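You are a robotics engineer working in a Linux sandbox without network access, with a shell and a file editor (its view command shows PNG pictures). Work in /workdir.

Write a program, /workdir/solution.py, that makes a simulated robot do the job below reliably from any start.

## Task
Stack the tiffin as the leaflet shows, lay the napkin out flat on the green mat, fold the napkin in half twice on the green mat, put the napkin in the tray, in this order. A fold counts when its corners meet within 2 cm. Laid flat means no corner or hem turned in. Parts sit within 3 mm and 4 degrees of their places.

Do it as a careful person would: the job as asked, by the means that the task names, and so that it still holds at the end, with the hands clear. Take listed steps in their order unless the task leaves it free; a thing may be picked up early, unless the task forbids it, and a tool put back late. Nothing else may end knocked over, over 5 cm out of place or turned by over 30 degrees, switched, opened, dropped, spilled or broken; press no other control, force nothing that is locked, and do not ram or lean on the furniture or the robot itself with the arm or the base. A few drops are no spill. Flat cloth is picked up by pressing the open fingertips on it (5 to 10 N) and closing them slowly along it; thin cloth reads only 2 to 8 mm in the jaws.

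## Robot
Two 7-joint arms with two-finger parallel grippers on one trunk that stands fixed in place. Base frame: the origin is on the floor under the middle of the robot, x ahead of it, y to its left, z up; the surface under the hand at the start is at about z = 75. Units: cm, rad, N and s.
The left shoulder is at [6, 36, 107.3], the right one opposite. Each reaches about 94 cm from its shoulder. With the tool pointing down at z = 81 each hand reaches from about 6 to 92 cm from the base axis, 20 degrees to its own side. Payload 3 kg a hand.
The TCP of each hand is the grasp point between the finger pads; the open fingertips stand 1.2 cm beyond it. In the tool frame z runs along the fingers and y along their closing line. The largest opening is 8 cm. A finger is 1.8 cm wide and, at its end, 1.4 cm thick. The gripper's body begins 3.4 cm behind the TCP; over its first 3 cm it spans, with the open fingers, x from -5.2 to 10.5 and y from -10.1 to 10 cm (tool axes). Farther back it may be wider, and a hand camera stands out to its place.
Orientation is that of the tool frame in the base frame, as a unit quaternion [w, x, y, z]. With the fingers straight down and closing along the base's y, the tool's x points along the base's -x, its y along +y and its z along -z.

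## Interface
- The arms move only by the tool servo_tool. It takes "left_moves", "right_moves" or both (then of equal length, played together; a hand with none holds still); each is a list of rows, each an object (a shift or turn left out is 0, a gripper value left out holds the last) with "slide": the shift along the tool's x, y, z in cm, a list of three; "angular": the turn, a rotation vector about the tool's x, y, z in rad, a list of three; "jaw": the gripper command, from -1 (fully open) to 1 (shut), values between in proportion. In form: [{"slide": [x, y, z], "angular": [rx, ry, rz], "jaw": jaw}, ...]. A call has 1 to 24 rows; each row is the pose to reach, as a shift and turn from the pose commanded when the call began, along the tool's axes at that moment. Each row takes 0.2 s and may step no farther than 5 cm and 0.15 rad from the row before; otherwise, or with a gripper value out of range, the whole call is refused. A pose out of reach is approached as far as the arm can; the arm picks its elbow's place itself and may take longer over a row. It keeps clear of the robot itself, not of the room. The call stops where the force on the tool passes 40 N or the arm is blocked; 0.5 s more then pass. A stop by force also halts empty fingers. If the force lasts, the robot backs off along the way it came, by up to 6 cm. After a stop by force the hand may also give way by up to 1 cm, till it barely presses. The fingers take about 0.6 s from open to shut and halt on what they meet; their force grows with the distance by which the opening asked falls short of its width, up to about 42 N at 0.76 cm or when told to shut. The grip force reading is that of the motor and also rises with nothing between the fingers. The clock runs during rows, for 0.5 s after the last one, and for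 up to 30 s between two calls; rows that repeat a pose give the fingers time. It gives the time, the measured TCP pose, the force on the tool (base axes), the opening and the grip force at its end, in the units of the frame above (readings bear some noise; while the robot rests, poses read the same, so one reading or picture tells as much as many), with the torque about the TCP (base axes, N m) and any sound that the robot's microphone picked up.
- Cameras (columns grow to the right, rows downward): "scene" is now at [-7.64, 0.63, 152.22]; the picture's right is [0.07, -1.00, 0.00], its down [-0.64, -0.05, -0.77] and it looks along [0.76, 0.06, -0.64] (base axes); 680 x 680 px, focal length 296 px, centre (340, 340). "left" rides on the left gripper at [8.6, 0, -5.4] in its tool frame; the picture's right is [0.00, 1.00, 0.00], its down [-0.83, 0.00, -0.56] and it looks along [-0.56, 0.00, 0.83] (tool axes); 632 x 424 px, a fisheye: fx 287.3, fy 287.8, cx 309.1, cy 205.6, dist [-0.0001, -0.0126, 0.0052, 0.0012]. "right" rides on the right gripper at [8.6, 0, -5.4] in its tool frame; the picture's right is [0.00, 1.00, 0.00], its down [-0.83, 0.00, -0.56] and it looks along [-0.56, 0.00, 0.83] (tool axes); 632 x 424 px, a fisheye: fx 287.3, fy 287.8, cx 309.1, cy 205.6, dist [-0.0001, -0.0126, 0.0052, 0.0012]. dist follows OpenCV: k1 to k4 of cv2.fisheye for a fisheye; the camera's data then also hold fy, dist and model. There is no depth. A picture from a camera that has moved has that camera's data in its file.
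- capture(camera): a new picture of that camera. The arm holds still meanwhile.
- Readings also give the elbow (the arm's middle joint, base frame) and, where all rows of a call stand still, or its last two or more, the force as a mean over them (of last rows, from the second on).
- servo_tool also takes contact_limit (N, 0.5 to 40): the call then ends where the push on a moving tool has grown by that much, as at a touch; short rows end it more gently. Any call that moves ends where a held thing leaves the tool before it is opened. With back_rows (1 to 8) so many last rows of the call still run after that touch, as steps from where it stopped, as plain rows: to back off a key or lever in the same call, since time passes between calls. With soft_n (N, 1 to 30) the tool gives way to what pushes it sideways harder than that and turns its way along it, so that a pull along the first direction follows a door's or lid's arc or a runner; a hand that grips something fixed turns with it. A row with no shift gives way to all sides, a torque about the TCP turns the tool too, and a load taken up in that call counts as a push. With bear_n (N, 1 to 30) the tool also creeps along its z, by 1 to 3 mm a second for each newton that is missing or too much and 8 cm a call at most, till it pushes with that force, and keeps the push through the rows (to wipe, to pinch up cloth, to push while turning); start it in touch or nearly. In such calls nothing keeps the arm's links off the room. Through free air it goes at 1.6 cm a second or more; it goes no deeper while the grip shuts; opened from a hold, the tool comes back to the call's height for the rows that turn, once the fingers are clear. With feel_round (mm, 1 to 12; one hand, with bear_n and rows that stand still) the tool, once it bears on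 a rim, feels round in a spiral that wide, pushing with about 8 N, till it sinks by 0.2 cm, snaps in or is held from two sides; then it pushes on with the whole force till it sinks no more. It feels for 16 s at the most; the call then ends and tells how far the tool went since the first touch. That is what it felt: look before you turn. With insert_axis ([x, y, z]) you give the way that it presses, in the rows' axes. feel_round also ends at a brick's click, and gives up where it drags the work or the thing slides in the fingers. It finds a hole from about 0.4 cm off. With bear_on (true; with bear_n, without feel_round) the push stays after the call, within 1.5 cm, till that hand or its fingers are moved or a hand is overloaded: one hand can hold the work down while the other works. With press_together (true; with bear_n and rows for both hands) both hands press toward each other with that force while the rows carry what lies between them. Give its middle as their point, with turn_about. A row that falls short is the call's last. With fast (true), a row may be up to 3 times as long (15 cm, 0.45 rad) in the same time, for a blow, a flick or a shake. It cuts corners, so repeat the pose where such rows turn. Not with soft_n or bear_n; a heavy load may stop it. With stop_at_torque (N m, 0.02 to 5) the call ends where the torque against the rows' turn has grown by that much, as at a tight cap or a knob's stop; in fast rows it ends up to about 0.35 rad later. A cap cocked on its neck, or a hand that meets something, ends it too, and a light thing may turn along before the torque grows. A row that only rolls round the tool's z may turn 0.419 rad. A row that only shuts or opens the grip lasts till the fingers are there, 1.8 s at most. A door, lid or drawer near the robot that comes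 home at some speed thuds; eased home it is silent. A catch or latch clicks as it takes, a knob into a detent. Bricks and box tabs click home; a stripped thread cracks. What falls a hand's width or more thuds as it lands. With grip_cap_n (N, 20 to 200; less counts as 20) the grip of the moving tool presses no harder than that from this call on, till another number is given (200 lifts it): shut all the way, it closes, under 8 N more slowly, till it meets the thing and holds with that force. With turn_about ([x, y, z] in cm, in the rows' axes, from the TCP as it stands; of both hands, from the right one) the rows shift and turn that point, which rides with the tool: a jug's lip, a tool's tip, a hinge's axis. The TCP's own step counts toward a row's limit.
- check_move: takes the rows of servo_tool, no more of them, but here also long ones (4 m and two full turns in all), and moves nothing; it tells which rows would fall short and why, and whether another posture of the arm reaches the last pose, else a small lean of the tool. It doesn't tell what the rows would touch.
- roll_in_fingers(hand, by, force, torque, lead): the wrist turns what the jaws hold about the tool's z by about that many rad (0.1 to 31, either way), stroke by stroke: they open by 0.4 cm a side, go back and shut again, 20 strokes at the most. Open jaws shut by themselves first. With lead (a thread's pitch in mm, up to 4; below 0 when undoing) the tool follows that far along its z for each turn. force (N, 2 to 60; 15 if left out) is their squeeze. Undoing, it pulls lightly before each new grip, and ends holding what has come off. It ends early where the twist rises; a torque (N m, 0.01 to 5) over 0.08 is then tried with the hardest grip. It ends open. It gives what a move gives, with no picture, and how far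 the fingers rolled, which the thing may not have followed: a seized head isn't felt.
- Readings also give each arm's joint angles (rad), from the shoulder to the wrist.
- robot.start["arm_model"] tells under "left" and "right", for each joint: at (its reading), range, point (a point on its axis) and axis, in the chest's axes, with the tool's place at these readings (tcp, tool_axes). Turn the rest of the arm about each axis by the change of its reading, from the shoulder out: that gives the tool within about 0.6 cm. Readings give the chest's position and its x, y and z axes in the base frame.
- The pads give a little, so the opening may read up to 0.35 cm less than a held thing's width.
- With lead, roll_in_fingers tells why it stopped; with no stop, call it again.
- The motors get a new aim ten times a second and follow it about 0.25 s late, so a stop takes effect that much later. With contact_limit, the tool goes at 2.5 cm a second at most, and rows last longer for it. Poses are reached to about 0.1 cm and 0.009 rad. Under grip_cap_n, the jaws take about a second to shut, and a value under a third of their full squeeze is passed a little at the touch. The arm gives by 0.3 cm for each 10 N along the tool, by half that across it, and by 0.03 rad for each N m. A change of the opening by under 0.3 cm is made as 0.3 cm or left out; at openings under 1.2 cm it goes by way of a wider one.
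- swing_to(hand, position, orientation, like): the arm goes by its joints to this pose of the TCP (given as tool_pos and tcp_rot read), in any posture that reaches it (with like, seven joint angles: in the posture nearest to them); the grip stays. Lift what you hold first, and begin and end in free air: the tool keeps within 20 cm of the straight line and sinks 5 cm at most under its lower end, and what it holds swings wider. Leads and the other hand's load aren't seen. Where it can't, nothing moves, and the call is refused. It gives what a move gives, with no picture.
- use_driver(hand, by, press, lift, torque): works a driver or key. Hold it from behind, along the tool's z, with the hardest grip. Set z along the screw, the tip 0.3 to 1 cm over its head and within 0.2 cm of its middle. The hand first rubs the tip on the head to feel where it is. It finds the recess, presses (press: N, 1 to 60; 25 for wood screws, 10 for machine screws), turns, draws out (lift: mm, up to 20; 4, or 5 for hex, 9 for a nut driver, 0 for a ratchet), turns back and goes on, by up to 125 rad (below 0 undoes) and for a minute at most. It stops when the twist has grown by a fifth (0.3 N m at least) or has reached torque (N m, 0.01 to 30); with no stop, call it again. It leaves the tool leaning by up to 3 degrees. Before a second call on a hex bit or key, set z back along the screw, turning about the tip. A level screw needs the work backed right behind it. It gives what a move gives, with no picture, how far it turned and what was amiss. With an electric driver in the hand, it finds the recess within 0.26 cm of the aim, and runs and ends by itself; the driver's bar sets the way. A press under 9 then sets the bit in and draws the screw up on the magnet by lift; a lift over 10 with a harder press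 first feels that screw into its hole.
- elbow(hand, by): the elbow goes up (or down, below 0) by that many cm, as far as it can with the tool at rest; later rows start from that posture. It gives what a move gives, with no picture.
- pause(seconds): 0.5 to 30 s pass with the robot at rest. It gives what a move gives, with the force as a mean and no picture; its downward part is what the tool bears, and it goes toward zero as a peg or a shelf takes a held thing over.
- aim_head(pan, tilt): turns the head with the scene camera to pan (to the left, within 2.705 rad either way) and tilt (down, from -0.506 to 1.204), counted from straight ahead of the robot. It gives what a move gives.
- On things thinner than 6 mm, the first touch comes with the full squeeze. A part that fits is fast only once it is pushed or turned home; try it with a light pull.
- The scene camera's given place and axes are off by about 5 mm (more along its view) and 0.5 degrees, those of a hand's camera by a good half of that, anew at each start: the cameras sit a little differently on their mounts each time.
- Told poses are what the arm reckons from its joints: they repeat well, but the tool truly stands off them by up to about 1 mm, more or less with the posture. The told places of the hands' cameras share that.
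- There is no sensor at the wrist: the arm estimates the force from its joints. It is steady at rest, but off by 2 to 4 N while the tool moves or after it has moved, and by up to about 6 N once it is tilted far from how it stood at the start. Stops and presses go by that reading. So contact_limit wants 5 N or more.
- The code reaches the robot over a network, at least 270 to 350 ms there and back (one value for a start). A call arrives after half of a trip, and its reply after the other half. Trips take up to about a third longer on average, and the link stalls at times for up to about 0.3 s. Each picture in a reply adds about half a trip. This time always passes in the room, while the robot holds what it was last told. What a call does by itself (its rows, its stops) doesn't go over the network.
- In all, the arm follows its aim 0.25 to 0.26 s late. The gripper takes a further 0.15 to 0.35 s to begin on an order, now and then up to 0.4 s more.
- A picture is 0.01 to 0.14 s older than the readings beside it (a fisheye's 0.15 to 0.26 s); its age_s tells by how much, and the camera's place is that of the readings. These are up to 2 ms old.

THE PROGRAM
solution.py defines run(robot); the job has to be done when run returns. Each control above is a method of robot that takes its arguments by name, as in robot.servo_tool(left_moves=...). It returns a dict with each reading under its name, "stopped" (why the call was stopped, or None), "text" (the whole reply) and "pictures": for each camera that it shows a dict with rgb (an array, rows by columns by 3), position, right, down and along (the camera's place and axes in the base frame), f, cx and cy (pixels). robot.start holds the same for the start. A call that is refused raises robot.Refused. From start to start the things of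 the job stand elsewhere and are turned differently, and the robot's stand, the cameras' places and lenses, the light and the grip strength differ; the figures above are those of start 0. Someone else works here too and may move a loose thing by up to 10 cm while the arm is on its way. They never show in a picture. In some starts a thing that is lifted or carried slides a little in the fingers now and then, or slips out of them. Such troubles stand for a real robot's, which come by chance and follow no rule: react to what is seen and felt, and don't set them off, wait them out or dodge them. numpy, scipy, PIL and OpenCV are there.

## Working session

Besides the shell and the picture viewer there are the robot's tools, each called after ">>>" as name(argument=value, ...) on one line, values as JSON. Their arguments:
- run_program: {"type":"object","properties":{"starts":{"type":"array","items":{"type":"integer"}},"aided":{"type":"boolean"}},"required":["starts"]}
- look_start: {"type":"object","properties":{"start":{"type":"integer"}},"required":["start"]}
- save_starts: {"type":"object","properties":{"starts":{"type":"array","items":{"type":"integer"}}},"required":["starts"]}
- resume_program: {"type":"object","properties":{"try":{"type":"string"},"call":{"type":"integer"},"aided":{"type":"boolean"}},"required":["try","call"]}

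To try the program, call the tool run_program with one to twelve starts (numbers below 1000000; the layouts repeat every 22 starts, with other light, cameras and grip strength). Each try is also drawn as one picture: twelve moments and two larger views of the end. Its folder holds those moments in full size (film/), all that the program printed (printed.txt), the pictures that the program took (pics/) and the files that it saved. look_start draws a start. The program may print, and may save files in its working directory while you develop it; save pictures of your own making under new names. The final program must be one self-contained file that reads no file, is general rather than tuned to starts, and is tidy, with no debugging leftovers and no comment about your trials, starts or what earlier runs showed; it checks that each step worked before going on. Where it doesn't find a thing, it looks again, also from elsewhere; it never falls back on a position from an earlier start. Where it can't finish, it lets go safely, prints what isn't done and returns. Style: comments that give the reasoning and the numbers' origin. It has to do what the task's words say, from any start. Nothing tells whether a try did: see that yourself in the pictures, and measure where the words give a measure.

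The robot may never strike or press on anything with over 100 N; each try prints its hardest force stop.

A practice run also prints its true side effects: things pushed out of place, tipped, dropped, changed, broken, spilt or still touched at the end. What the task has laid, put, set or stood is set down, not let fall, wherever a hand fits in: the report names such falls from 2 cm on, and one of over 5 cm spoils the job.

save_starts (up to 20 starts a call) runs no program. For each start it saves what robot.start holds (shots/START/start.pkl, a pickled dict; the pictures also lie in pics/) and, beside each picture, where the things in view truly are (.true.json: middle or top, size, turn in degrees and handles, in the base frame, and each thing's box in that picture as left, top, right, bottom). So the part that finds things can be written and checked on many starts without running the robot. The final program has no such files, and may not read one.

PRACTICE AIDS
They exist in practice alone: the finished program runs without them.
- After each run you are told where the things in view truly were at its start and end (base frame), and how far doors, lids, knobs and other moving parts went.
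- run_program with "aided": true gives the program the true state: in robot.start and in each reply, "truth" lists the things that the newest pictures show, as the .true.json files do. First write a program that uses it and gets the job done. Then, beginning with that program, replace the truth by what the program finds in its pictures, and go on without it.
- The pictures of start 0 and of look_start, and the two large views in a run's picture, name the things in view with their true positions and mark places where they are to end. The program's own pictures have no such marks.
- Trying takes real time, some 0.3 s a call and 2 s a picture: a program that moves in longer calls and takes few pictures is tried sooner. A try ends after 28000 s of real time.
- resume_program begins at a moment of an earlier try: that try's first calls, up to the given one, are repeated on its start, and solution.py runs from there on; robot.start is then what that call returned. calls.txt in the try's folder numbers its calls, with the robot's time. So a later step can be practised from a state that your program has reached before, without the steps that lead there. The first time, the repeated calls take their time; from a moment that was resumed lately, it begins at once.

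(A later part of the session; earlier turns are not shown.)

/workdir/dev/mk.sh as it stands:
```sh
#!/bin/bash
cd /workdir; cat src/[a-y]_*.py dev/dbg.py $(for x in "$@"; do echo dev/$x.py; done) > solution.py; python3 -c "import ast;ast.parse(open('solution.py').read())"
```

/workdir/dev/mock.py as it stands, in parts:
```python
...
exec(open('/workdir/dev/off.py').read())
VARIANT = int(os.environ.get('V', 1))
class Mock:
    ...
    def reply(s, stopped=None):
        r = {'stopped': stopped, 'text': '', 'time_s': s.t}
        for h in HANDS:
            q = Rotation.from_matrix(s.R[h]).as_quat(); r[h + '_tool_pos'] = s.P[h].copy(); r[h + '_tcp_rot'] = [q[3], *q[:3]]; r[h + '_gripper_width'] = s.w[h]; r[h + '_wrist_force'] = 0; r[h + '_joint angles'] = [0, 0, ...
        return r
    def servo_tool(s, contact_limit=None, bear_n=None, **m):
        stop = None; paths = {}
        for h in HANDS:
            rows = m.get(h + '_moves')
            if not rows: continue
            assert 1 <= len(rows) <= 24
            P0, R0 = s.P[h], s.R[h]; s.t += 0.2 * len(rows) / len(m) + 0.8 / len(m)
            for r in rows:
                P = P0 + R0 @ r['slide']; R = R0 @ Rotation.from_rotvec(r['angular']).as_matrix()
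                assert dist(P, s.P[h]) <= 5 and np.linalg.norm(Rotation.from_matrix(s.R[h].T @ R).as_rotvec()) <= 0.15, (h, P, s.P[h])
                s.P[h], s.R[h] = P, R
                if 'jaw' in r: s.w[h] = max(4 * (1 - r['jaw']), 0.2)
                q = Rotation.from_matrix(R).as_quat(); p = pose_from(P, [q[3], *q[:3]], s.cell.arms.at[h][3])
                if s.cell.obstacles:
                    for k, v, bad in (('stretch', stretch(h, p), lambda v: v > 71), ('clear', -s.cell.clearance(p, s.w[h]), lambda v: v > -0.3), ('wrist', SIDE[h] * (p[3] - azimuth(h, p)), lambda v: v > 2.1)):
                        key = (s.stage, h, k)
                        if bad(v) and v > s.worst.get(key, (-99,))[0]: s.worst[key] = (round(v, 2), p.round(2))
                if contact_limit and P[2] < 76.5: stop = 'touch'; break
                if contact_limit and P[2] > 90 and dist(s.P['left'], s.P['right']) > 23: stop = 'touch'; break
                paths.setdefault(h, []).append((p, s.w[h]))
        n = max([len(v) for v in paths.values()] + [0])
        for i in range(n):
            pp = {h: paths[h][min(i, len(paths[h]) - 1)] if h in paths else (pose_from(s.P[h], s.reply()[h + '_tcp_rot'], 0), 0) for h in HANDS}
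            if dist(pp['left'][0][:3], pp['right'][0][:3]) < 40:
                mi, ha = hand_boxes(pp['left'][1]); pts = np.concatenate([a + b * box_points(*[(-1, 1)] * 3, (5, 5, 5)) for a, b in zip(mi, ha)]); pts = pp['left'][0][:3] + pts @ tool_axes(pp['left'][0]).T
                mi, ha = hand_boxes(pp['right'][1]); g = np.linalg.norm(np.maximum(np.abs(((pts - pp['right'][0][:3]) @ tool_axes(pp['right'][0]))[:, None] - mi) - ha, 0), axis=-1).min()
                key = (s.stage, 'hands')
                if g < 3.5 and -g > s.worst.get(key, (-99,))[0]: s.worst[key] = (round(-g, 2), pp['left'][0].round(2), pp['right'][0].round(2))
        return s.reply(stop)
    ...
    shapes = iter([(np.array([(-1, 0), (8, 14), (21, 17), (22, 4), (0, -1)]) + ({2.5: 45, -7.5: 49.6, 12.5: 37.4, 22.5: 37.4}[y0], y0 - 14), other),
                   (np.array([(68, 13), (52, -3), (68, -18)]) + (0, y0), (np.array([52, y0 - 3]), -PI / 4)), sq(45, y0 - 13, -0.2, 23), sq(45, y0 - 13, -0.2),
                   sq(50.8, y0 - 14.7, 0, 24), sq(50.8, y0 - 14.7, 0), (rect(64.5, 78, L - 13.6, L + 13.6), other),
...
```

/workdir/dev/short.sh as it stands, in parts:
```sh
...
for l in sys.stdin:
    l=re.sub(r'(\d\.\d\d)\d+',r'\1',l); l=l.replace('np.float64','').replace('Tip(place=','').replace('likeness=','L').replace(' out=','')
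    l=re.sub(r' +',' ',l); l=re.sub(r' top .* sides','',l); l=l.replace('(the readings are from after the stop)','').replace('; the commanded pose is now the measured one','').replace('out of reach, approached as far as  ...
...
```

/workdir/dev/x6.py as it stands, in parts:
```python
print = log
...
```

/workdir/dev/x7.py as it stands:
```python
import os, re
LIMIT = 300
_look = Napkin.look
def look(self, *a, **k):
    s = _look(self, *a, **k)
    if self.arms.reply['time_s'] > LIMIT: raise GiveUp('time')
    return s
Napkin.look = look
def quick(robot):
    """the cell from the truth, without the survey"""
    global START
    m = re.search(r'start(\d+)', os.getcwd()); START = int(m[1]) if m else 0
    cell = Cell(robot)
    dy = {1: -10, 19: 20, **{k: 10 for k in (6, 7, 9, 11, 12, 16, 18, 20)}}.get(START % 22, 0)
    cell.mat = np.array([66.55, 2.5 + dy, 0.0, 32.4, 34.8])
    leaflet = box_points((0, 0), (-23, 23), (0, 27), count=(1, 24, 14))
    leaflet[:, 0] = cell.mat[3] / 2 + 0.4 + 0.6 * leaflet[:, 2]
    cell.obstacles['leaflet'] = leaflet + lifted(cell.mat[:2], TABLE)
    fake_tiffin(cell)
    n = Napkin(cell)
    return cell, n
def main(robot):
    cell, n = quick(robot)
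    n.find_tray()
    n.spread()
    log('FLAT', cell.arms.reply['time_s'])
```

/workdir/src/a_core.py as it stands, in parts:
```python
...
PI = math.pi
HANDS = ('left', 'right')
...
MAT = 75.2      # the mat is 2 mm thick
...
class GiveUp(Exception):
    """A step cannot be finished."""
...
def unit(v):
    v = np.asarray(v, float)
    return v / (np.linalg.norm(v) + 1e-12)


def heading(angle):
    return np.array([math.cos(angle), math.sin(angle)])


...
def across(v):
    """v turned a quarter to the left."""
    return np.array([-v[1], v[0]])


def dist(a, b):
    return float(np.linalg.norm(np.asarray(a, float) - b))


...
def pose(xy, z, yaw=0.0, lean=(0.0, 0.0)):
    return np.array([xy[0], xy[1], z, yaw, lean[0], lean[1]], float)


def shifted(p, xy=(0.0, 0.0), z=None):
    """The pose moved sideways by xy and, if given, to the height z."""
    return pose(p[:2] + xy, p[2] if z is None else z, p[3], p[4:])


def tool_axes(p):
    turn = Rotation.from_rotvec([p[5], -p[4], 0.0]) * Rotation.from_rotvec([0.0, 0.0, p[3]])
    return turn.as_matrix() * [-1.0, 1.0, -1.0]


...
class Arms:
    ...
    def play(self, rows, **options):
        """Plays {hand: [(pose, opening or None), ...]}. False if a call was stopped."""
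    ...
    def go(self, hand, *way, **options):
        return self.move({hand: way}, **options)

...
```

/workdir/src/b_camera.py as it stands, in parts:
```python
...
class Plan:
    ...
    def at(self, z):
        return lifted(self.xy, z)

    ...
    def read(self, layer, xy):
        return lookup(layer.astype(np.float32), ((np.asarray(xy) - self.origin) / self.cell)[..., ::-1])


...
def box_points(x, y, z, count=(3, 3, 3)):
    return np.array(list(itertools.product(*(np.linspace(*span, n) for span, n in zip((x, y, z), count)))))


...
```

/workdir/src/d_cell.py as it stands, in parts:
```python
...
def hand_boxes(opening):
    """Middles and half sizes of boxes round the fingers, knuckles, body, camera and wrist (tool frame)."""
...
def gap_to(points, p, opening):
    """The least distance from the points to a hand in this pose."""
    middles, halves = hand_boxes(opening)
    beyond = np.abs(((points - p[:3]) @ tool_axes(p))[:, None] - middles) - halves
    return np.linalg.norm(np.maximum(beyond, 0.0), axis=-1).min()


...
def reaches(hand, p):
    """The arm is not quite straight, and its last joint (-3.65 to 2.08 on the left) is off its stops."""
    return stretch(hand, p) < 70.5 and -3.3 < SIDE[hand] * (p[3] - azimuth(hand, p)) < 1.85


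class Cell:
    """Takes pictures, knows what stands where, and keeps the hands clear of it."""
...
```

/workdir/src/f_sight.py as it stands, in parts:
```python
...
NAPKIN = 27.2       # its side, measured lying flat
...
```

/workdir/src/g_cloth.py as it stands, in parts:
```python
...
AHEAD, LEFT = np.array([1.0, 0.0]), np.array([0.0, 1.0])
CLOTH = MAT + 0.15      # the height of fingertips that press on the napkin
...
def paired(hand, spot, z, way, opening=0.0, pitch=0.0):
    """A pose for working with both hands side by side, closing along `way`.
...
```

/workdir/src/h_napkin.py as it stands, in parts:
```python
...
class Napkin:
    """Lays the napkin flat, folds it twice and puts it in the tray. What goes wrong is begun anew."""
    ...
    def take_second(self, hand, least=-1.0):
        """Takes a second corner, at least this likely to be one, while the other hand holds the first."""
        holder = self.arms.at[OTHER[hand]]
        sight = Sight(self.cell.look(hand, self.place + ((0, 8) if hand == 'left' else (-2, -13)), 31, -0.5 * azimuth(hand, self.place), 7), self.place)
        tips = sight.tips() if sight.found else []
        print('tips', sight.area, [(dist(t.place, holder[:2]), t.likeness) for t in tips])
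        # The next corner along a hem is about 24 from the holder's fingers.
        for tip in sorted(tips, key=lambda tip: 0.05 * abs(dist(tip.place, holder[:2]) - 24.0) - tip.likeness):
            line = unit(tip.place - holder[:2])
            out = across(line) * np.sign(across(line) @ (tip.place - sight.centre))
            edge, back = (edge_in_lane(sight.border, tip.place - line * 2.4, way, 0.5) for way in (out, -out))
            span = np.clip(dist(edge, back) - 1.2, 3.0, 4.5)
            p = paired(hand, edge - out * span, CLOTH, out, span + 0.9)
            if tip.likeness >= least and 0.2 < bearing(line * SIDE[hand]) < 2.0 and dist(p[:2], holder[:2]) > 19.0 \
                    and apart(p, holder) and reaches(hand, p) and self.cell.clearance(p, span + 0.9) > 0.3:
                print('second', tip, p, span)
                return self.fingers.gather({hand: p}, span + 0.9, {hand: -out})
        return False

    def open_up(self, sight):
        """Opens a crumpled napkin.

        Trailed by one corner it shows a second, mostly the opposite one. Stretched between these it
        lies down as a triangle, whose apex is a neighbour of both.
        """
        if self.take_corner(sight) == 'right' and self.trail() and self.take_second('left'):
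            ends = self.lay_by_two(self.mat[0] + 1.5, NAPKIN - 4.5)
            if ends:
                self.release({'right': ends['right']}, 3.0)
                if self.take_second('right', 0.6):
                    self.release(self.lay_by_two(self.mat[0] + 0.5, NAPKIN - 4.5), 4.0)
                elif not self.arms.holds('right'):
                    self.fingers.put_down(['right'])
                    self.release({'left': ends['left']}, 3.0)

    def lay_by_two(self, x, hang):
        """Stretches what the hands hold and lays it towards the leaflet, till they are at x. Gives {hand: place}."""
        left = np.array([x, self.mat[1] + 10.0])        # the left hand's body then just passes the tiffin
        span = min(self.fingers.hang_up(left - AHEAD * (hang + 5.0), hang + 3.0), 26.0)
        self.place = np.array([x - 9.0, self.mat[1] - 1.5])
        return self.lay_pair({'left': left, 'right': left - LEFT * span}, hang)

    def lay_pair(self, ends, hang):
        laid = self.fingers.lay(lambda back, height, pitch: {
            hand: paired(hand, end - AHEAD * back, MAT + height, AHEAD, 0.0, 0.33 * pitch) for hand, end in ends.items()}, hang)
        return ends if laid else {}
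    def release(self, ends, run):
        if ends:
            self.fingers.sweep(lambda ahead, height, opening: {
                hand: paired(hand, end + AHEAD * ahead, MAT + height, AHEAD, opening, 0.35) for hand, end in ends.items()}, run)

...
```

View /workdir/v/a.png

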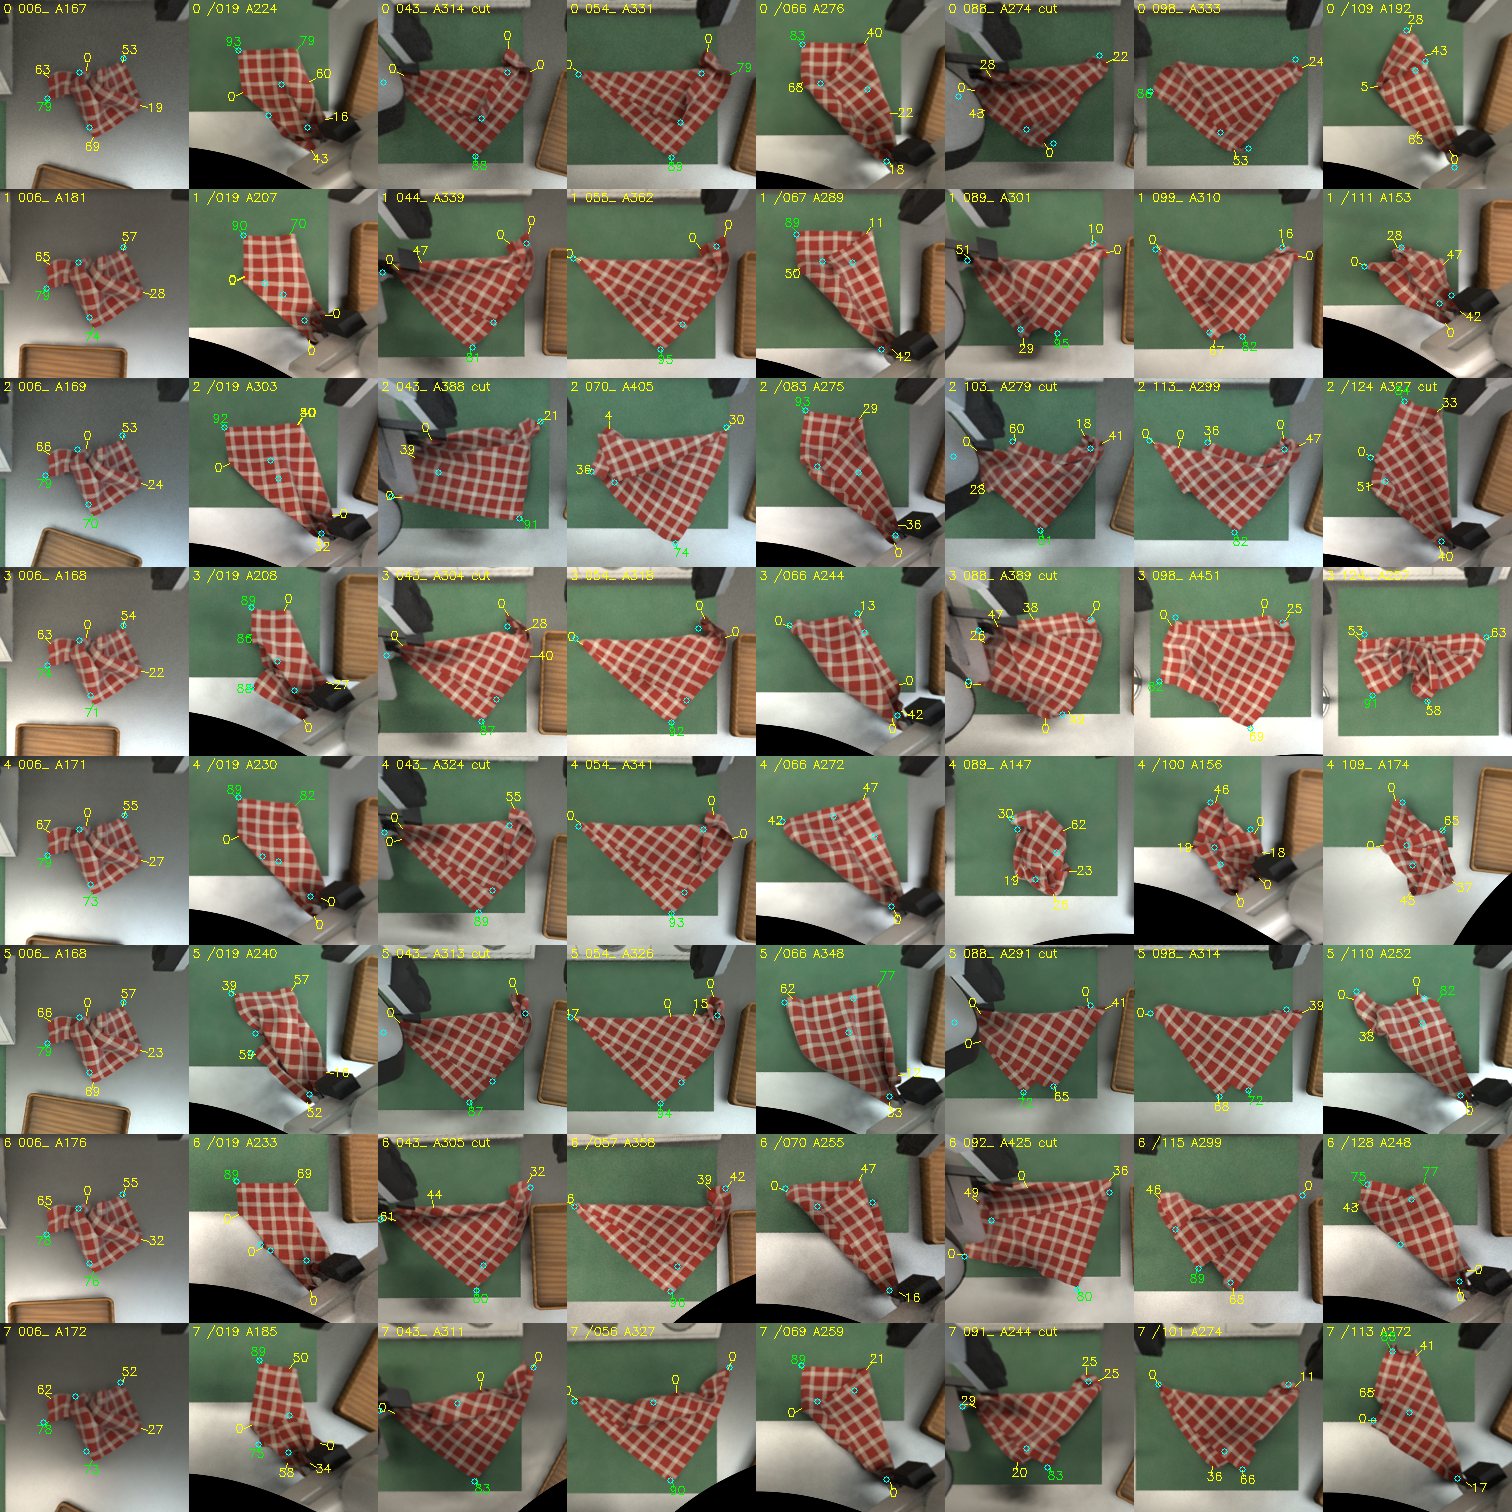

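```bash
cd /workdir; cat > dev/t15.py <<'E'
exec(open('/workdir/dev/off.py').read())
for pitch in (0.33, 0.0):
    h = paired('left', np.array([68., 12.5]), MAT + 1.3, AHEAD, 0, pitch)
    for tip in ((52, -4.6), (53.5, -3.5), (54, -2)):
        tip = np.array(tip); line = unit(tip - h[:2]); out = -across(line)
        p = paired('right', tip - line * 2.4 - out * 4.5, CLOTH, out, 5.4)
        pts = np.concatenate([m + a * box_points(*[(-1, 1)] * 3, count=(5, 9, 3)) for m, a in zip(*hand_boxes(8))])
        print(pitch, tip, p, dist(p[:2], h[:2]), gap_to(h[:3] + pts @ tool_axes(h).T, p, 8), reaches('right', p))
E
python3 dev/t15.py; for s in 0 1 2 3 4 5 6 7 8 9 19 20; do grep -m2 "^tips" runs/052_start$s/log.txt | tail -1 | cut -c1-100; done
```

```text
0.33 [52.  -4.6] [54.95 -4.04 76.55  0.83  0.    0.  ] 20.832131244131322 2.1042322639427113 True
0.33 [53.5 -3.5] [56.44 -2.89 76.55  0.85  0.    0.  ] 19.019016826408052 0.7271295409793641 True
0.33 [54 -2] [56.95 -1.48 76.55  0.82  0.    0.  ] 17.579911118403743 0.0 True
0.0 [52.  -4.6] [54.95 -4.08 76.55  0.82  0.    0.  ] 21.095090763484972 4.320472451691863 True
0.0 [53.5 -3.5] [56.45 -2.93 76.55  0.83  0.    0.  ] 19.277044642991708 2.5573445443597027 True
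0.0 [54 -2] [56.96 -1.52 76.55  0.8   0.    0.  ] 17.84664974219029 0.9993521871703344 True
tips 312.59 ((23.6 0.91) (29.17 0.0) (25.32 0.0) (2.64 0.0))
tips 339.63 ((29.45 0.0) (6.18 0.49) (1.34 0.0) (22.58 0.81))
tips 388.23 ((26.54 0.91) (25.76 0.0) (3.16 0.0) (2.35 0.29) (11.98 0.0))
tips 304.0 ((23.24 0.89) (28.31 0.47) (27.63 0.28) (24.73 0.0) (1.42 0.0))
tips 323.69 ((23.99 0.91) (25.59 0.57) (1.52 0.0) (1.71 0.0))
tips 312.89 ((22.51 0.88) (26.97 0.0) (1.64 0.0))
tips 307.69 ((23.49 0.82) (29.84 0.34) (9.48 0.35) (1.12 0.0))
tips 312.28 ((23.11 0.85) (31.03 0.0) (19.56 0.0) (0.89 0.0))
tips 320.89 ((23.38 0.89) (30.6 0.0) (30.02 0.5) (26.32 0.35) (0.81 0.18))
tips 303.56 ((32.03 0.34) (14.0 0.0) (9.1 0.46) (1.01 0.0) (22.99 0.89))
tips 544.56 ((32.49 0.94) (24.98 0.33) (6.78 0.64) (2.86 0.6) (19.07 0.89))
tips 258.92 ((20.94 0.93) (27.69 0.0) (2.61 0.0))
```

```bash
cd /workdir; python3 - <<'E'
s=open('src/h_napkin.py').read()
a=s.index("            ends = self.lay_by_two(self.mat[0] + 1.5"); b=s.index("    def lay_by_two")
s=s[:a]+'''            ends = self.lay_by_two(self.mat[0] + 5.5, NAPKIN - 4.5)
            if ends:
                self.release({'right': ends['right']}, 3.0)
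                # The left hand holds on, turned and leaning so as to leave room at the apex.
                self.arms.go('left', pose(ends['left'], MAT + 3.0, 1.0, heading(1.0) * -0.15), step=1.5)
                if self.take_second('right', 0.6):
                    self.release(self.lay_by_two(self.mat[0] + 0.5, NAPKIN - 4.5, SHAKE), 4.0)

'''+s[b:]
s=s.replace("def lay_by_two(self, x, hang):","def lay_by_two(self, x, hang, shake=False):")
s=s.replace('''        self.place = np.array([x - 9.0, self.mat[1] - 1.5])
''','''        self.place = np.array([x - 9.0, self.mat[1] - 1.5])
        if shake:
            self.arms.go('right', shifted(self.arms.at['right'], LEFT * 1.2))
            self.arms.play({hand: [(shifted(self.arms.at[hand], AHEAD * dx), None) for dx in (4, 4, -6, -6, 7, 7, -6, -6, 7, 7, 0, 0, 0, 0, 0, 0)]
                            for hand in HANDS}, fast=True)
''')
s=s.replace("dist(p[:2], holder[:2]) > 19.0","dist(p[:2], holder[:2]) > 18.5")
open('src/h_napkin.py','w').write(s)
s=open('dev/x7.py').read()
s=s.replace("LIMIT = 300","LIMIT = 215\nSHAKE = False").replace("global START","global START, SHAKE").replace("    cell = Cell(robot)\n","    SHAKE = START % 2 == 1\n    cell = Cell(robot)\n")
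s=s.replace("Napkin.look = look\n","""Napkin.look = look
_ou = Napkin.open_up
def open_up(self, sight):
    if self.arms.reply['time_s'] > LIMIT - 75: raise GiveUp('time')
    return _ou(self, sight)
Napkin.open_up = open_up
""")
open('dev/x7.py','w').write(s)
s=open('dev/mock.py').read()
s=s.replace("VARIANT = int(os.environ.get('V', 1))","SHAKE = True").replace("bear_n=None, **m","bear_n=None, fast=False, **m").replace("assert dist(P, s.P[h]) <= 5 and","assert dist(P, s.P[h]) <= (15 if fast else 5) and")
s=s.replace("(np.array([(68, 13), (52, -3), (68, -18)]) + (0, y0), (np.array([52, y0 - 3]), -PI / 4))","(np.array([(72, 13), (56, -6), (72, -18)]) + (0, y0), (np.array([56, y0 - 6]), -0.7))")
open('dev/mock.py','w').write(s)
E
python3 dev/mock.py v 2>&1 | cut -c1-200 | sed 's/np.float64//g' | grep -v "^iron\|^strip\|^quarter\|^laid"; dev/mk.sh x6 x7
```

```text
tip right Tip(place=array([ 82.92, -24.13]), out=array([-0.73,  0.68]), likeness=(0.02927674022452614))
tips 244.421875 [(0.7989638843545719, 0.0), (22.499689619954626, (0.05217930148356608)), (26.93361096584528, (-0.012621079290818678)), (16.081879253374336, 0.0)]
second Tip(place=array([65.87,  5.44]), out=array([0.56, 0.83]), likeness=(-0.012621079290818678)) [64.28  3.6  76.55  0.68  0.    0.  ] 4.5
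tight 24.732709057810254 25.06191474169711 0 0
tips 232.2578125 [(26.078994105455056, 0.0), (2.3485517855464653, 0.0), (22.398287260640075, (0.9668740980282288))]
second Tip(place=array([56.17, -3.3 ]), out=array([-1.  , -0.08]), likeness=(0.9668740980282288)) [58.99 -2.73 76.55  0.78  0.    0.  ] 4.5
tight 20.451273192141585 23.17948085152969 0 0
square 619.71875 1.0 0.15270593896777918 [0.19 2.18 4.3  4.29] 71.48514077558201
square 731.9296875 1.0 0.15226763557124556 [0.17 0.21 0.19 0.23] 5.661986773753505
square 731.9296875 1.0 0.15226763557124556 [0.17 0.21 0.19 0.23] 5.661986773753505
lay_out 0 {'left': array([49.86, 13.77]), 'right': array([45.42, -8.18])} 6.133907636670578 [(2.99467043622855), (2.1786365669983327)]
tight 22.38812035288761 23.080109411716005 0 0
square 648.125 1.0 0.11692093839060114 [0.14 1.25 3.22 3.06] 52.57389232576597
square 732.8515625 1.0 0.1576068903174086 [0.19 0.12 0.21 0.23] 5.701687030500191
square 732.8515625 1.0 0.1576068903174086 [0.19 0.12 0.21 0.23] 5.701687030500191
fold_along ('left', array([0., 0., 0., 0., 0., 0.]))
2.5 done True t 497
    ('open_up', 'left', 'clear') ((-0.0), array([71.95, 12.5 , 78.06,  1.14,  0.02, -0.09]))
   no iron (array([67.77, -1.  ]), array([0., 1.]))
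-7.5 done True t 457
    ('open_up', 'left', 'clear') ((-0.0), array([71.94,  2.5 , 78.04,  1.15,  0.04, -0.09]))
12.5 done True t 517
    ('open_up', 'right', 'stretch') (71.03, array([ 86.13, -17.42,  76.28,   0.76,   0.14,   0.14]))
    ('open_up', 'left', 'clear') ((-0.0), array([71.95, 22.5 , 78.06,  1.14,  0.02, -0.09]))
    ('smooth2', 'left', 'clear') ((-0.21), array([69.64, 23.23, 79.87, -1.4 , -0.05,  0.3 ]))
22.5 done True t 502
    ('open_up', 'left', 'clear') ((-0.0), array([71.95, 32.5 , 78.06,  1.14,  0.02, -0.09]))
    ('lay_out', 'right', 'clear') ((-0.14), array([78.16,  9.67, 76.9 ,  1.57,  0.35,  0.28]))
```

```bash
cd /workdir; sed -i "s/pose(ends\['left'\], MAT + 3.0, 1.0, heading(1.0) \* -0.15), step=1.5)/shifted(self.arms.at['left'], AHEAD * 3.0, MAT + 3.0),\n                             pose(ends['left'] + AHEAD * 3.5, MAT + 3.0, 1.1, heading(1.1) * -0.12), step=1.5)/" src/h_napkin.py; sed -i 's/(72, 13), (56, -6), (72, -18)/(75, 13), (58, -5), (72, -18)/; s/np.array(\[56, y0 - 6\])/np.array([58, y0 - 5])/' dev/mock.py; python3 dev/mock.py 2>&1 | cut -c1-200 | sed 's/np.float64//g'; dev/mk.sh x6 x7
```

```text
2.5 done True t 498
    ('open_up', 'left', 'clear') ((-0.25), array([75.5 , 12.5 , 78.2 ,  1.13, -0.03, -0.1 ]))
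   no iron (array([67.77, -1.  ]), array([0., 1.]))
-7.5 done True t 458
    ('open_up', 'left', 'clear') ((-0.25), array([75.49,  2.5 , 78.2 ,  1.13, -0.03, -0.1 ]))
12.5 done True t 518
    ('open_up', 'right', 'stretch') (71.03, array([ 86.13, -17.42,  76.28,   0.76,   0.14,   0.14]))
    ('open_up', 'left', 'clear') ((-0.25), array([75.5 , 22.5 , 78.2 ,  1.13, -0.03, -0.1 ]))
    ('smooth2', 'left', 'clear') ((-0.21), array([69.64, 23.23, 79.87, -1.4 , -0.05,  0.3 ]))
22.5 done True t 503
    ('open_up', 'left', 'clear') ((-0.25), array([75.5 , 32.5 , 78.2 ,  1.13, -0.03, -0.1 ]))
    ('lay_out', 'right', 'clear') ((-0.14), array([78.16,  9.67, 76.9 ,  1.57,  0.35,  0.28]))
```

>>> run_program(starts=[0,1,2,3,4,5,6,7,8,9], aided=true)

```text
start 0: the program ran to its end; ended at 214 s after 73 calls; force stops 1, the hardest at 40 N; side effects: none; picture: runs/053_start0/film.png
truly, at the start (base frame, cm): rice tin middle [54.9, 39.4, 77.3], turned -90.0 degrees; dal tin middle [72.2, 27.0, 77.3], turned -91.0 degrees; stew tin middle [66.4, 43.2, 77.3], turned -89.0 degrees; tiffin lid middle [85.0, 38.6, 76.7], turned -87.0 degrees; napkin middle [84.3, -33.9, 76.7], its own corners [[83.0, -24.0, 75.3], [88.5, -30.8, 75.1], [91.6, -40.3, 75.1], [76.8, -33.1, 75.1]], 26% lying open; green mat top [66.5, 2.5, 75.2], turned 90.0 degrees; tray top [56.5, -30.0, 75.5], turned -106.0 degrees; tiffin carrier middle [58.7, 27.0, 82.0], turned -90.0 degrees; tray middle [56.5, -30.0, 76.4], turned -106.0 degrees; spice scoop middle [59.0, 58.0, 75.5], turned -20.0 degrees; salt cup middle [58.0, 66.5, 77.0], turned -90.0 degrees
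truly, at the end (base frame, cm): rice tin middle [54.9, 39.4, 77.3], turned -90.0 degrees; dal tin middle [72.2, 27.0, 77.3], turned -91.0 degrees; stew tin middle [66.4, 43.2, 77.3], turned -89.0 degrees; tiffin lid middle [85.0, 38.6, 76.7], turned -87.0 degrees; napkin middle [58.1, 3.5, 75.9], its own corners [[43.7, -5.6, 75.7], [52.2, -1.3, 75.3], [70.1, 14.4, 76.9], [67.3, -7.0, 76.5]], 53% lying open; green mat top [66.5, 2.5, 75.2], turned 90.0 degrees; tray top [56.5, -30.0, 75.5], turned -106.0 degrees; tiffin carrier middle [58.7, 27.0, 82.0], turned -90.0 degrees; tiffin leaflet middle [93.7, 4.5, 88.3], turned -90.0 degrees; tray middle [56.5, -30.0, 76.4], turned -106.0 degrees; salt cup middle [58.0, 66.5, 77.0], turned -90.0 degrees; spice scoop middle [59.0, 58.0, 75.5], turned -20.0 degrees; turmeric cup middle [58.0, 75.5, 77.0], turned -90.0 degrees

start 1: the program ran to its end; ended at 251 s after 91 calls; force stops 3, the hardest at 40 N; side effects: none; picture: runs/053_start1/film.png
truly, at the start (base frame, cm): rice tin middle [45.2, 27.4, 77.3], turned -92.0 degrees; dal tin middle [71.8, 16.8, 77.3], turned -92.0 degrees; stew tin middle [69.9, 31.5, 77.3], turned -76.0 degrees; tiffin lid middle [84.2, 28.3, 76.7], turned -78.0 degrees; napkin middle [84.4, -43.9, 76.7], its own corners [[83.0, -34.0, 75.3], [88.5, -40.8, 75.1], [91.6, -50.3, 75.1], [76.8, -43.1, 75.1]], 26% lying open; green mat top [66.6, -7.5, 75.2], turned 90.0 degrees; tray top [60.5, -39.4, 75.5], turned -93.0 degrees; tiffin carrier middle [58.7, 17.0, 82.0], turned -90.0 degrees; tray middle [60.5, -39.4, 76.4], turned -93.0 degrees; tiffin leaflet middle [93.7, -5.5, 88.3], turned -90.0 degrees; spice scoop middle [59.0, 48.0, 75.5], turned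 -20.0 degrees
truly, at the end (base frame, cm): rice tin middle [45.2, 27.4, 77.3], turned -92.0 degrees; dal tin middle [71.8, 16.8, 77.3], turned -92.0 degrees; stew tin middle [69.9, 31.5, 77.3], turned -76.0 degrees; tiffin lid middle [84.2, 28.3, 76.7], turned -78.0 degrees; napkin middle [58.7, -8.9, 75.8], its own corners [[46.6, -19.9, 75.2], [48.0, 3.4, 75.1], [69.1, 3.3, 76.5], [70.2, -20.2, 76.5]], 71% lying open; green mat top [66.6, -7.5, 75.2], turned 90.0 degrees; tray top [60.5, -39.4, 75.5], turned -93.0 degrees; tiffin carrier middle [58.7, 17.0, 82.0], turned -90.0 degrees; tiffin leaflet middle [93.7, -5.5, 88.3], turned -90.0 degrees; tray middle [60.5, -39.4, 76.4], turned -93.0 degrees; turmeric cup middle [58.0, 65.5, 77.0], turned -90.0 degrees; salt cup middle [58.0, 56.5, 77.0], turned -90.0 degrees; spice scoop middle [59.0, 48.0, 75.5], turned -20.0 degrees

start 2: the program ran to its end; ended at 219 s after 76 calls; force stops 0; side effects: none; picture: runs/053_start2/film.png
truly, at the start (base frame, cm): rice tin middle [56.4, 43.0, 77.3], turned -68.0 degrees; dal tin middle [72.5, 27.0, 77.3], turned -90.0 degrees; stew tin middle [70.7, 41.3, 77.3], turned -95.0 degrees; tiffin lid middle [84.5, 35.0, 76.7], turned -77.0 degrees; napkin middle [84.3, -33.9, 76.7], its own corners [[83.0, -24.0, 75.3], [88.5, -30.8, 75.1], [91.6, -40.3, 75.1], [76.8, -33.1, 75.1]], 26% lying open; green mat top [66.5, 2.5, 75.2], turned 90.0 degrees; tray top [59.4, -30.8, 75.5], turned -108.0 degrees; tray middle [59.4, -30.8, 76.4], turned -108.0 degrees; tiffin carrier middle [58.7, 27.0, 82.0], turned -90.0 degrees
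truly, at the end (base frame, cm): rice tin middle [56.4, 43.0, 77.3], turned -68.0 degrees; dal tin middle [72.5, 27.0, 77.3], turned -90.0 degrees; stew tin middle [70.7, 41.3, 77.3], turned -95.0 degrees; tiffin lid middle [84.5, 35.0, 76.7], turned -77.0 degrees; napkin middle [62.5, 5.5, 75.7], its own corners [[50.5, -8.0, 76.1], [48.1, 15.2, 75.1], [73.8, 16.4, 75.3], [74.4, -4.6, 76.4]], 76% lying open; green mat top [66.5, 2.5, 75.2], turned 90.0 degrees; tray top [59.4, -30.8, 75.5], turned -108.0 degrees; tiffin carrier middle [58.7, 27.0, 82.0], turned -90.0 degrees; tiffin leaflet middle [93.7, 4.5, 88.3], turned -90.0 degrees; salt cup middle [58.0, 66.5, 77.0], turned -90.0 degrees; spice scoop middle [59.0, 58.0, 75.5], turned -20.0 degrees; turmeric cup middle [58.0, 75.5, 77.0], turned -90.0 degrees; tray middle [59.4, -30.8, 76.4], turned -108.0 degrees

start 3: the program ran to its end; ended at 260 s after 87 calls; force stops 0; side effects: none; picture: runs/053_start3/film.png
truly, at the start (base frame, cm): rice tin middle [53.2, 43.3, 77.3], turned -68.0 degrees; dal tin middle [71.3, 28.1, 77.3], turned -91.0 degrees; stew tin middle [69.2, 44.3, 77.3], turned -98.0 degrees; tiffin lid middle [86.0, 34.3, 76.7], turned -83.0 degrees; napkin middle [84.3, -33.9, 76.7], its own corners [[83.0, -24.0, 75.3], [88.5, -30.8, 75.1], [91.6, -40.3, 75.1], [76.8, -33.1, 75.1]], 26% lying open; green mat top [66.5, 2.5, 75.2], turned 90.0 degrees; tray top [59.9, -28.2, 75.5], turned -92.0 degrees; tiffin carrier middle [58.7, 27.0, 82.0], turned -90.0 degrees; tray middle [59.9, -28.2, 76.4], turned -92.0 degrees; tiffin leaflet middle [93.7, 4.5, 88.3], turned -90.0 degrees; spice scoop middle [59.0, 58.0, 75.5], turned -20.0 degrees
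truly, at the end (base frame, cm): rice tin middle [53.2, 43.3, 77.3], turned -68.0 degrees; dal tin middle [71.3, 28.1, 77.3], turned -91.0 degrees; stew tin middle [69.2, 44.3, 77.3], turned -98.0 degrees; tiffin lid middle [86.0, 34.3, 76.7], turned -83.0 degrees; napkin middle [60.2, 1.1, 75.5], its own corners [[44.2, -9.8, 75.1], [71.4, -13.1, 76.1], [68.1, 13.3, 76.7], [52.6, 16.2, 75.3]], 84% lying open; green mat top [66.5, 2.5, 75.2], turned 90.0 degrees; tray top [59.9, -28.2, 75.5], turned -92.0 degrees; tiffin carrier middle [58.7, 27.0, 82.0], turned -90.0 degrees; tray middle [59.9, -28.2, 76.4], turned -92.0 degrees; tiffin leaflet middle [93.7, 4.5, 88.3], turned -90.0 degrees; salt cup middle [58.0, 66.5, 77.0], turned -90.0 degrees; spice scoop middle [59.0, 58.0, 75.5], turned -20.0 degrees; turmeric cup middle [58.0, 75.5, 77.0], turned -90.0 degrees

start 4: the program ran to its end; ended at 220 s after 76 calls; force stops 0; side effects: none; picture: runs/053_start4/film.png
truly, at the start (base frame, cm): rice tin middle [56.5, 44.5, 77.3], turned -115.0 degrees; dal tin middle [72.5, 27.0, 77.3], turned -90.0 degrees; stew tin middle [70.0, 43.8, 77.3], turned -79.0 degrees; tiffin lid middle [85.9, 33.6, 76.7], turned -106.0 degrees; napkin middle [84.3, -33.9, 76.7], its own corners [[83.0, -24.0, 75.3], [88.5, -30.8, 75.1], [91.6, -40.3, 75.1], [76.8, -33.1, 75.1]], 26% lying open; green mat top [66.5, 2.5, 75.2], turned 90.0 degrees; tray top [54.6, -29.9, 75.5], turned -96.0 degrees; tiffin carrier middle [58.7, 27.0, 82.0], turned -90.0 degrees; tray middle [54.6, -29.9, 76.4], turned -96.0 degrees; spice scoop middle [59.0, 58.0, 75.5], turned -20.0 degrees; tiffin leaflet middle [92.6, 3.3, 88.3], turned -91.0 degrees
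truly, at the end (base frame, cm): rice tin middle [56.5, 44.5, 77.3], turned -115.0 degrees; dal tin middle [72.5, 27.0, 77.3], turned -90.0 degrees; stew tin middle [70.0, 43.8, 77.3], turned -79.0 degrees; tiffin lid middle [85.9, 33.6, 76.7], turned -106.0 degrees; napkin middle [60.8, 5.8, 75.7], its own corners [[47.7, -5.3, 75.9], [50.8, 14.2, 75.3], [71.8, 15.2, 75.3], [71.5, -2.8, 77.8]], 63% lying open; green mat top [66.5, 2.5, 75.2], turned 90.0 degrees; tray top [54.6, -29.9, 75.5], turned -96.0 degrees; tiffin carrier middle [58.7, 27.0, 82.0], turned -90.0 degrees; tiffin leaflet middle [92.6, 3.3, 88.3], turned -91.0 degrees; salt cup middle [58.0, 66.5, 77.0], turned -90.0 degrees; spice scoop middle [59.0, 58.0, 75.5], turned -20.0 degrees; tray middle [54.6, -29.9, 76.4], turned -96.0 degrees

start 5: the program ran to its end; ended at 226 s after 77 calls; force stops 1, the hardest at 40 N; side effects: none; picture: runs/053_start5/film.png
truly, at the start (base frame, cm): rice tin middle [52.0, 44.4, 77.3], turned -82.0 degrees; dal tin middle [71.5, 28.4, 77.3], turned -91.0 degrees; stew tin middle [71.7, 40.2, 77.3], turned -88.0 degrees; tiffin lid middle [84.1, 31.9, 76.7], turned -94.0 degrees; napkin middle [84.3, -33.9, 76.7], its own corners [[83.0, -24.0, 75.3], [88.5, -30.8, 75.1], [91.6, -40.3, 75.1], [76.8, -33.1, 75.1]], 26% lying open; green mat top [66.5, 2.5, 75.2], turned 90.0 degrees; tray top [60.7, -29.5, 75.5], turned -99.0 degrees; tiffin carrier middle [58.7, 27.0, 82.0], turned -90.0 degrees; tray middle [60.7, -29.5, 76.4], turned -99.0 degrees; tiffin leaflet middle [92.6, 3.9, 88.3], turned -90.0 degrees
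truly, at the end (base frame, cm): rice tin middle [52.0, 44.4, 77.3], turned -82.0 degrees; dal tin middle [71.5, 28.4, 77.3], turned -91.0 degrees; stew tin middle [71.7, 40.2, 77.3], turned -88.0 degrees; tiffin lid middle [84.1, 31.9, 76.7], turned -94.0 degrees; napkin middle [59.9, 2.3, 75.5], its own corners [[44.7, -9.1, 75.4], [51.1, 16.8, 75.3], [74.1, 11.5, 76.3], [69.4, -10.7, 76.4]], 81% lying open; green mat top [66.5, 2.5, 75.2], turned 90.0 degrees; tray top [60.7, -29.5, 75.5], turned -99.0 degrees; tiffin carrier middle [58.7, 27.0, 82.0], turned -90.0 degrees; tiffin leaflet middle [92.6, 3.9, 88.3], turned -90.0 degrees; tray middle [60.7, -29.5, 76.4], turned -99.0 degrees; salt cup middle [58.0, 66.5, 77.0], turned -90.0 degrees; spice scoop middle [59.0, 58.0, 75.5], turned -20.0 degrees; turmeric cup middle [58.0, 75.5, 77.0], turned -90.0 degrees

start 6: the program ran to its end; ended at 207 s after 75 calls; force stops 1, the hardest at 40 N; side effects: none; picture: runs/053_start6/film.png
truly, at the start (base frame, cm): rice tin middle [54.4, 50.8, 77.3], turned -113.0 degrees; dal tin middle [72.5, 37.0, 77.3], turned -90.0 degrees; stew tin middle [68.7, 54.4, 77.3], turned -95.0 degrees; tiffin lid middle [86.0, 46.8, 76.7], turned -118.0 degrees; napkin middle [84.3, -23.9, 76.7], its own corners [[83.0, -14.0, 75.3], [88.5, -20.8, 75.1], [91.6, -30.3, 75.1], [76.8, -23.1, 75.1]], 26% lying open; green mat top [66.5, 12.5, 75.2], turned 90.0 degrees; tray top [58.6, -17.7, 75.5], turned -87.0 degrees; tiffin carrier middle [58.7, 37.0, 82.0], turned -90.0 degrees; tray middle [58.6, -17.7, 76.4], turned -87.0 degrees
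truly, at the end (base frame, cm): rice tin middle [54.4, 50.8, 77.3], turned -113.0 degrees; dal tin middle [72.5, 37.0, 77.3], turned -90.0 degrees; stew tin middle [68.7, 54.4, 77.3], turned -95.0 degrees; tiffin lid middle [86.0, 46.8, 76.7], turned -118.0 degrees; napkin middle [64.8, 11.3, 75.9], its own corners [[52.0, -0.2, 76.4], [57.3, 21.9, 75.3], [69.7, 26.1, 75.3], [76.0, 2.3, 76.1]], 58% lying open; green mat top [66.5, 12.5, 75.2], turned 90.0 degrees; tray top [58.6, -17.7, 75.5], turned -87.0 degrees; tiffin carrier middle [58.7, 37.0, 82.0], turned -90.0 degrees; tray middle [58.6, -17.7, 76.4], turned -87.0 degrees; tiffin leaflet middle [92.9, 15.8, 88.3], turned -88.0 degrees

start 7: the program ran to its end; ended at 253 s after 90 calls; force stops 0; side effects: none; picture: runs/053_start7/film.png
truly, at the start (base frame, cm): rice tin middle [54.2, 51.7, 77.3], turned -97.0 degrees; dal tin middle [72.5, 37.0, 77.3], turned -90.0 degrees; stew tin middle [68.6, 53.9, 77.3], turned -72.0 degrees; tiffin lid middle [84.0, 49.1, 76.7], turned -97.0 degrees; napkin middle [84.3, -23.9, 76.7], its own corners [[83.0, -14.0, 75.3], [88.5, -20.8, 75.1], [91.6, -30.3, 75.1], [76.8, -23.1, 75.1]], 26% lying open; green mat top [66.5, 12.5, 75.2], turned 90.0 degrees; tray top [52.4, -21.6, 75.5], turned -118.0 degrees; tiffin carrier middle [58.7, 37.0, 82.0], turned -90.0 degrees; tray middle [52.4, -21.6, 76.4], turned -118.0 degrees; spice scoop middle [59.0, 68.0, 75.5], turned -20.0 degrees
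truly, at the end (base frame, cm): rice tin middle [54.2, 51.7, 77.3], turned -97.0 degrees; dal tin middle [72.5, 37.0, 77.3], turned -90.0 degrees; stew tin middle [68.6, 53.9, 77.3], turned -72.0 degrees; tiffin lid middle [84.0, 49.1, 76.7], turned -97.0 degrees; napkin middle [60.8, 11.1, 75.5], its own corners [[70.9, -3.0, 76.5], [66.5, 21.6, 75.4], [52.5, 27.7, 75.4], [47.0, 2.4, 75.1]], 78% lying open; green mat top [66.5, 12.5, 75.2], turned 90.0 degrees; tray top [52.4, -21.6, 75.5], turned -118.0 degrees; tiffin carrier middle [58.7, 37.0, 82.0], turned -90.0 degrees; tiffin leaflet middle [92.8, 15.9, 88.3], turned -89.0 degrees; tray middle [52.4, -21.6, 76.4], turned -118.0 degrees

start 8: the program ran to its end; ended at 224 s after 80 calls; force stops 2, the hardest at 40 N; side effects: none; picture: runs/053_start8/film.png
truly, at the start (base frame, cm): rice tin middle [56.4, 41.8, 77.3], turned -64.0 degrees; dal tin middle [71.3, 27.9, 77.3], turned -89.0 degrees; stew tin middle [71.3, 40.2, 77.3], turned -90.0 degrees; tiffin lid middle [85.7, 38.0, 76.7], turned -92.0 degrees; napkin middle [84.3, -33.9, 76.7], its own corners [[83.0, -24.0, 75.3], [88.5, -30.8, 75.1], [91.6, -40.3, 75.1], [76.8, -33.1, 75.1]], 26% lying open; green mat top [66.5, 2.5, 75.2], turned 90.0 degrees; tray top [61.4, -33.6, 75.5], turned -87.0 degrees; tiffin carrier middle [58.7, 27.0, 82.0], turned -90.0 degrees; tray middle [61.4, -33.6, 76.4], turned -87.0 degrees; spice scoop middle [59.0, 58.0, 75.5], turned -20.0 degrees; salt cup middle [58.0, 66.5, 77.0], turned -90.0 degrees
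truly, at the end (base frame, cm): rice tin middle [56.4, 41.8, 77.3], turned -64.0 degrees; dal tin middle [71.3, 27.9, 77.3], turned -89.0 degrees; stew tin middle [71.3, 40.2, 77.3], turned -90.0 degrees; tiffin lid middle [85.7, 38.0, 76.7], turned -92.0 degrees; napkin middle [60.7, 3.7, 75.9], its own corners [[48.0, -8.5, 75.5], [50.6, 15.9, 75.3], [73.9, 13.2, 75.6], [68.8, -8.5, 77.0]], 64% lying open; green mat top [66.5, 2.5, 75.2], turned 90.0 degrees; tray top [61.4, -33.6, 75.5], turned -87.0 degrees; tiffin carrier middle [58.7, 27.0, 82.0], turned -90.0 degrees; tiffin leaflet middle [93.7, 4.5, 88.3], turned -90.0 degrees; salt cup middle [58.0, 66.5, 77.0], turned -90.0 degrees; spice scoop middle [59.0, 58.0, 75.5], turned -20.0 degrees; turmeric cup middle [58.0, 75.5, 77.0], turned -90.0 degrees; tray middle [61.4, -33.6, 76.4], turned -87.0 degrees

start 9: the program ran to its end; ended at 221 s after 74 calls; force stops 0; side effects: none; picture: runs/053_start9/film.png
truly, at the start (base frame, cm): rice tin middle [54.0, 51.2, 77.3], turned -81.0 degrees; dal tin middle [71.9, 36.9, 77.3], turned -95.0 degrees; stew tin middle [67.6, 55.0, 77.3], turned -85.0 degrees; tiffin lid middle [86.3, 44.0, 76.7], turned -101.0 degrees; napkin middle [84.3, -23.9, 76.7], its own corners [[83.0, -14.0, 75.3], [88.5, -20.8, 75.1], [91.6, -30.3, 75.1], [76.8, -23.1, 75.1]], 26% lying open; green mat top [66.5, 12.5, 75.2], turned 90.0 degrees; tray top [60.3, -21.1, 75.5], turned -99.0 degrees; tiffin carrier middle [58.7, 37.0, 82.0], turned -90.0 degrees; tray middle [60.3, -21.1, 76.4], turned -99.0 degrees
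truly, at the end (base frame, cm): rice tin middle [54.0, 51.2, 77.3], turned -81.0 degrees; dal tin middle [71.9, 36.9, 77.3], turned -95.0 degrees; stew tin middle [67.6, 55.0, 77.3], turned -85.0 degrees; tiffin lid middle [86.3, 44.0, 76.7], turned -101.0 degrees; napkin middle [68.6, 9.0, 76.1], its own corners [[58.4, 7.7, 77.0], [75.4, 24.1, 77.5], [57.4, 12.3, 75.3], [76.3, -2.5, 76.2]], 44% lying open; green mat top [66.5, 12.5, 75.2], turned 90.0 degrees; tray top [60.3, -21.1, 75.5], turned -99.0 degrees; tiffin leaflet middle [93.7, 14.5, 88.3], turned -90.0 degrees; tiffin carrier middle [58.7, 37.0, 82.0], turned -90.0 degrees; tray middle [60.3, -21.1, 76.4], turned -99.0 degrees
```

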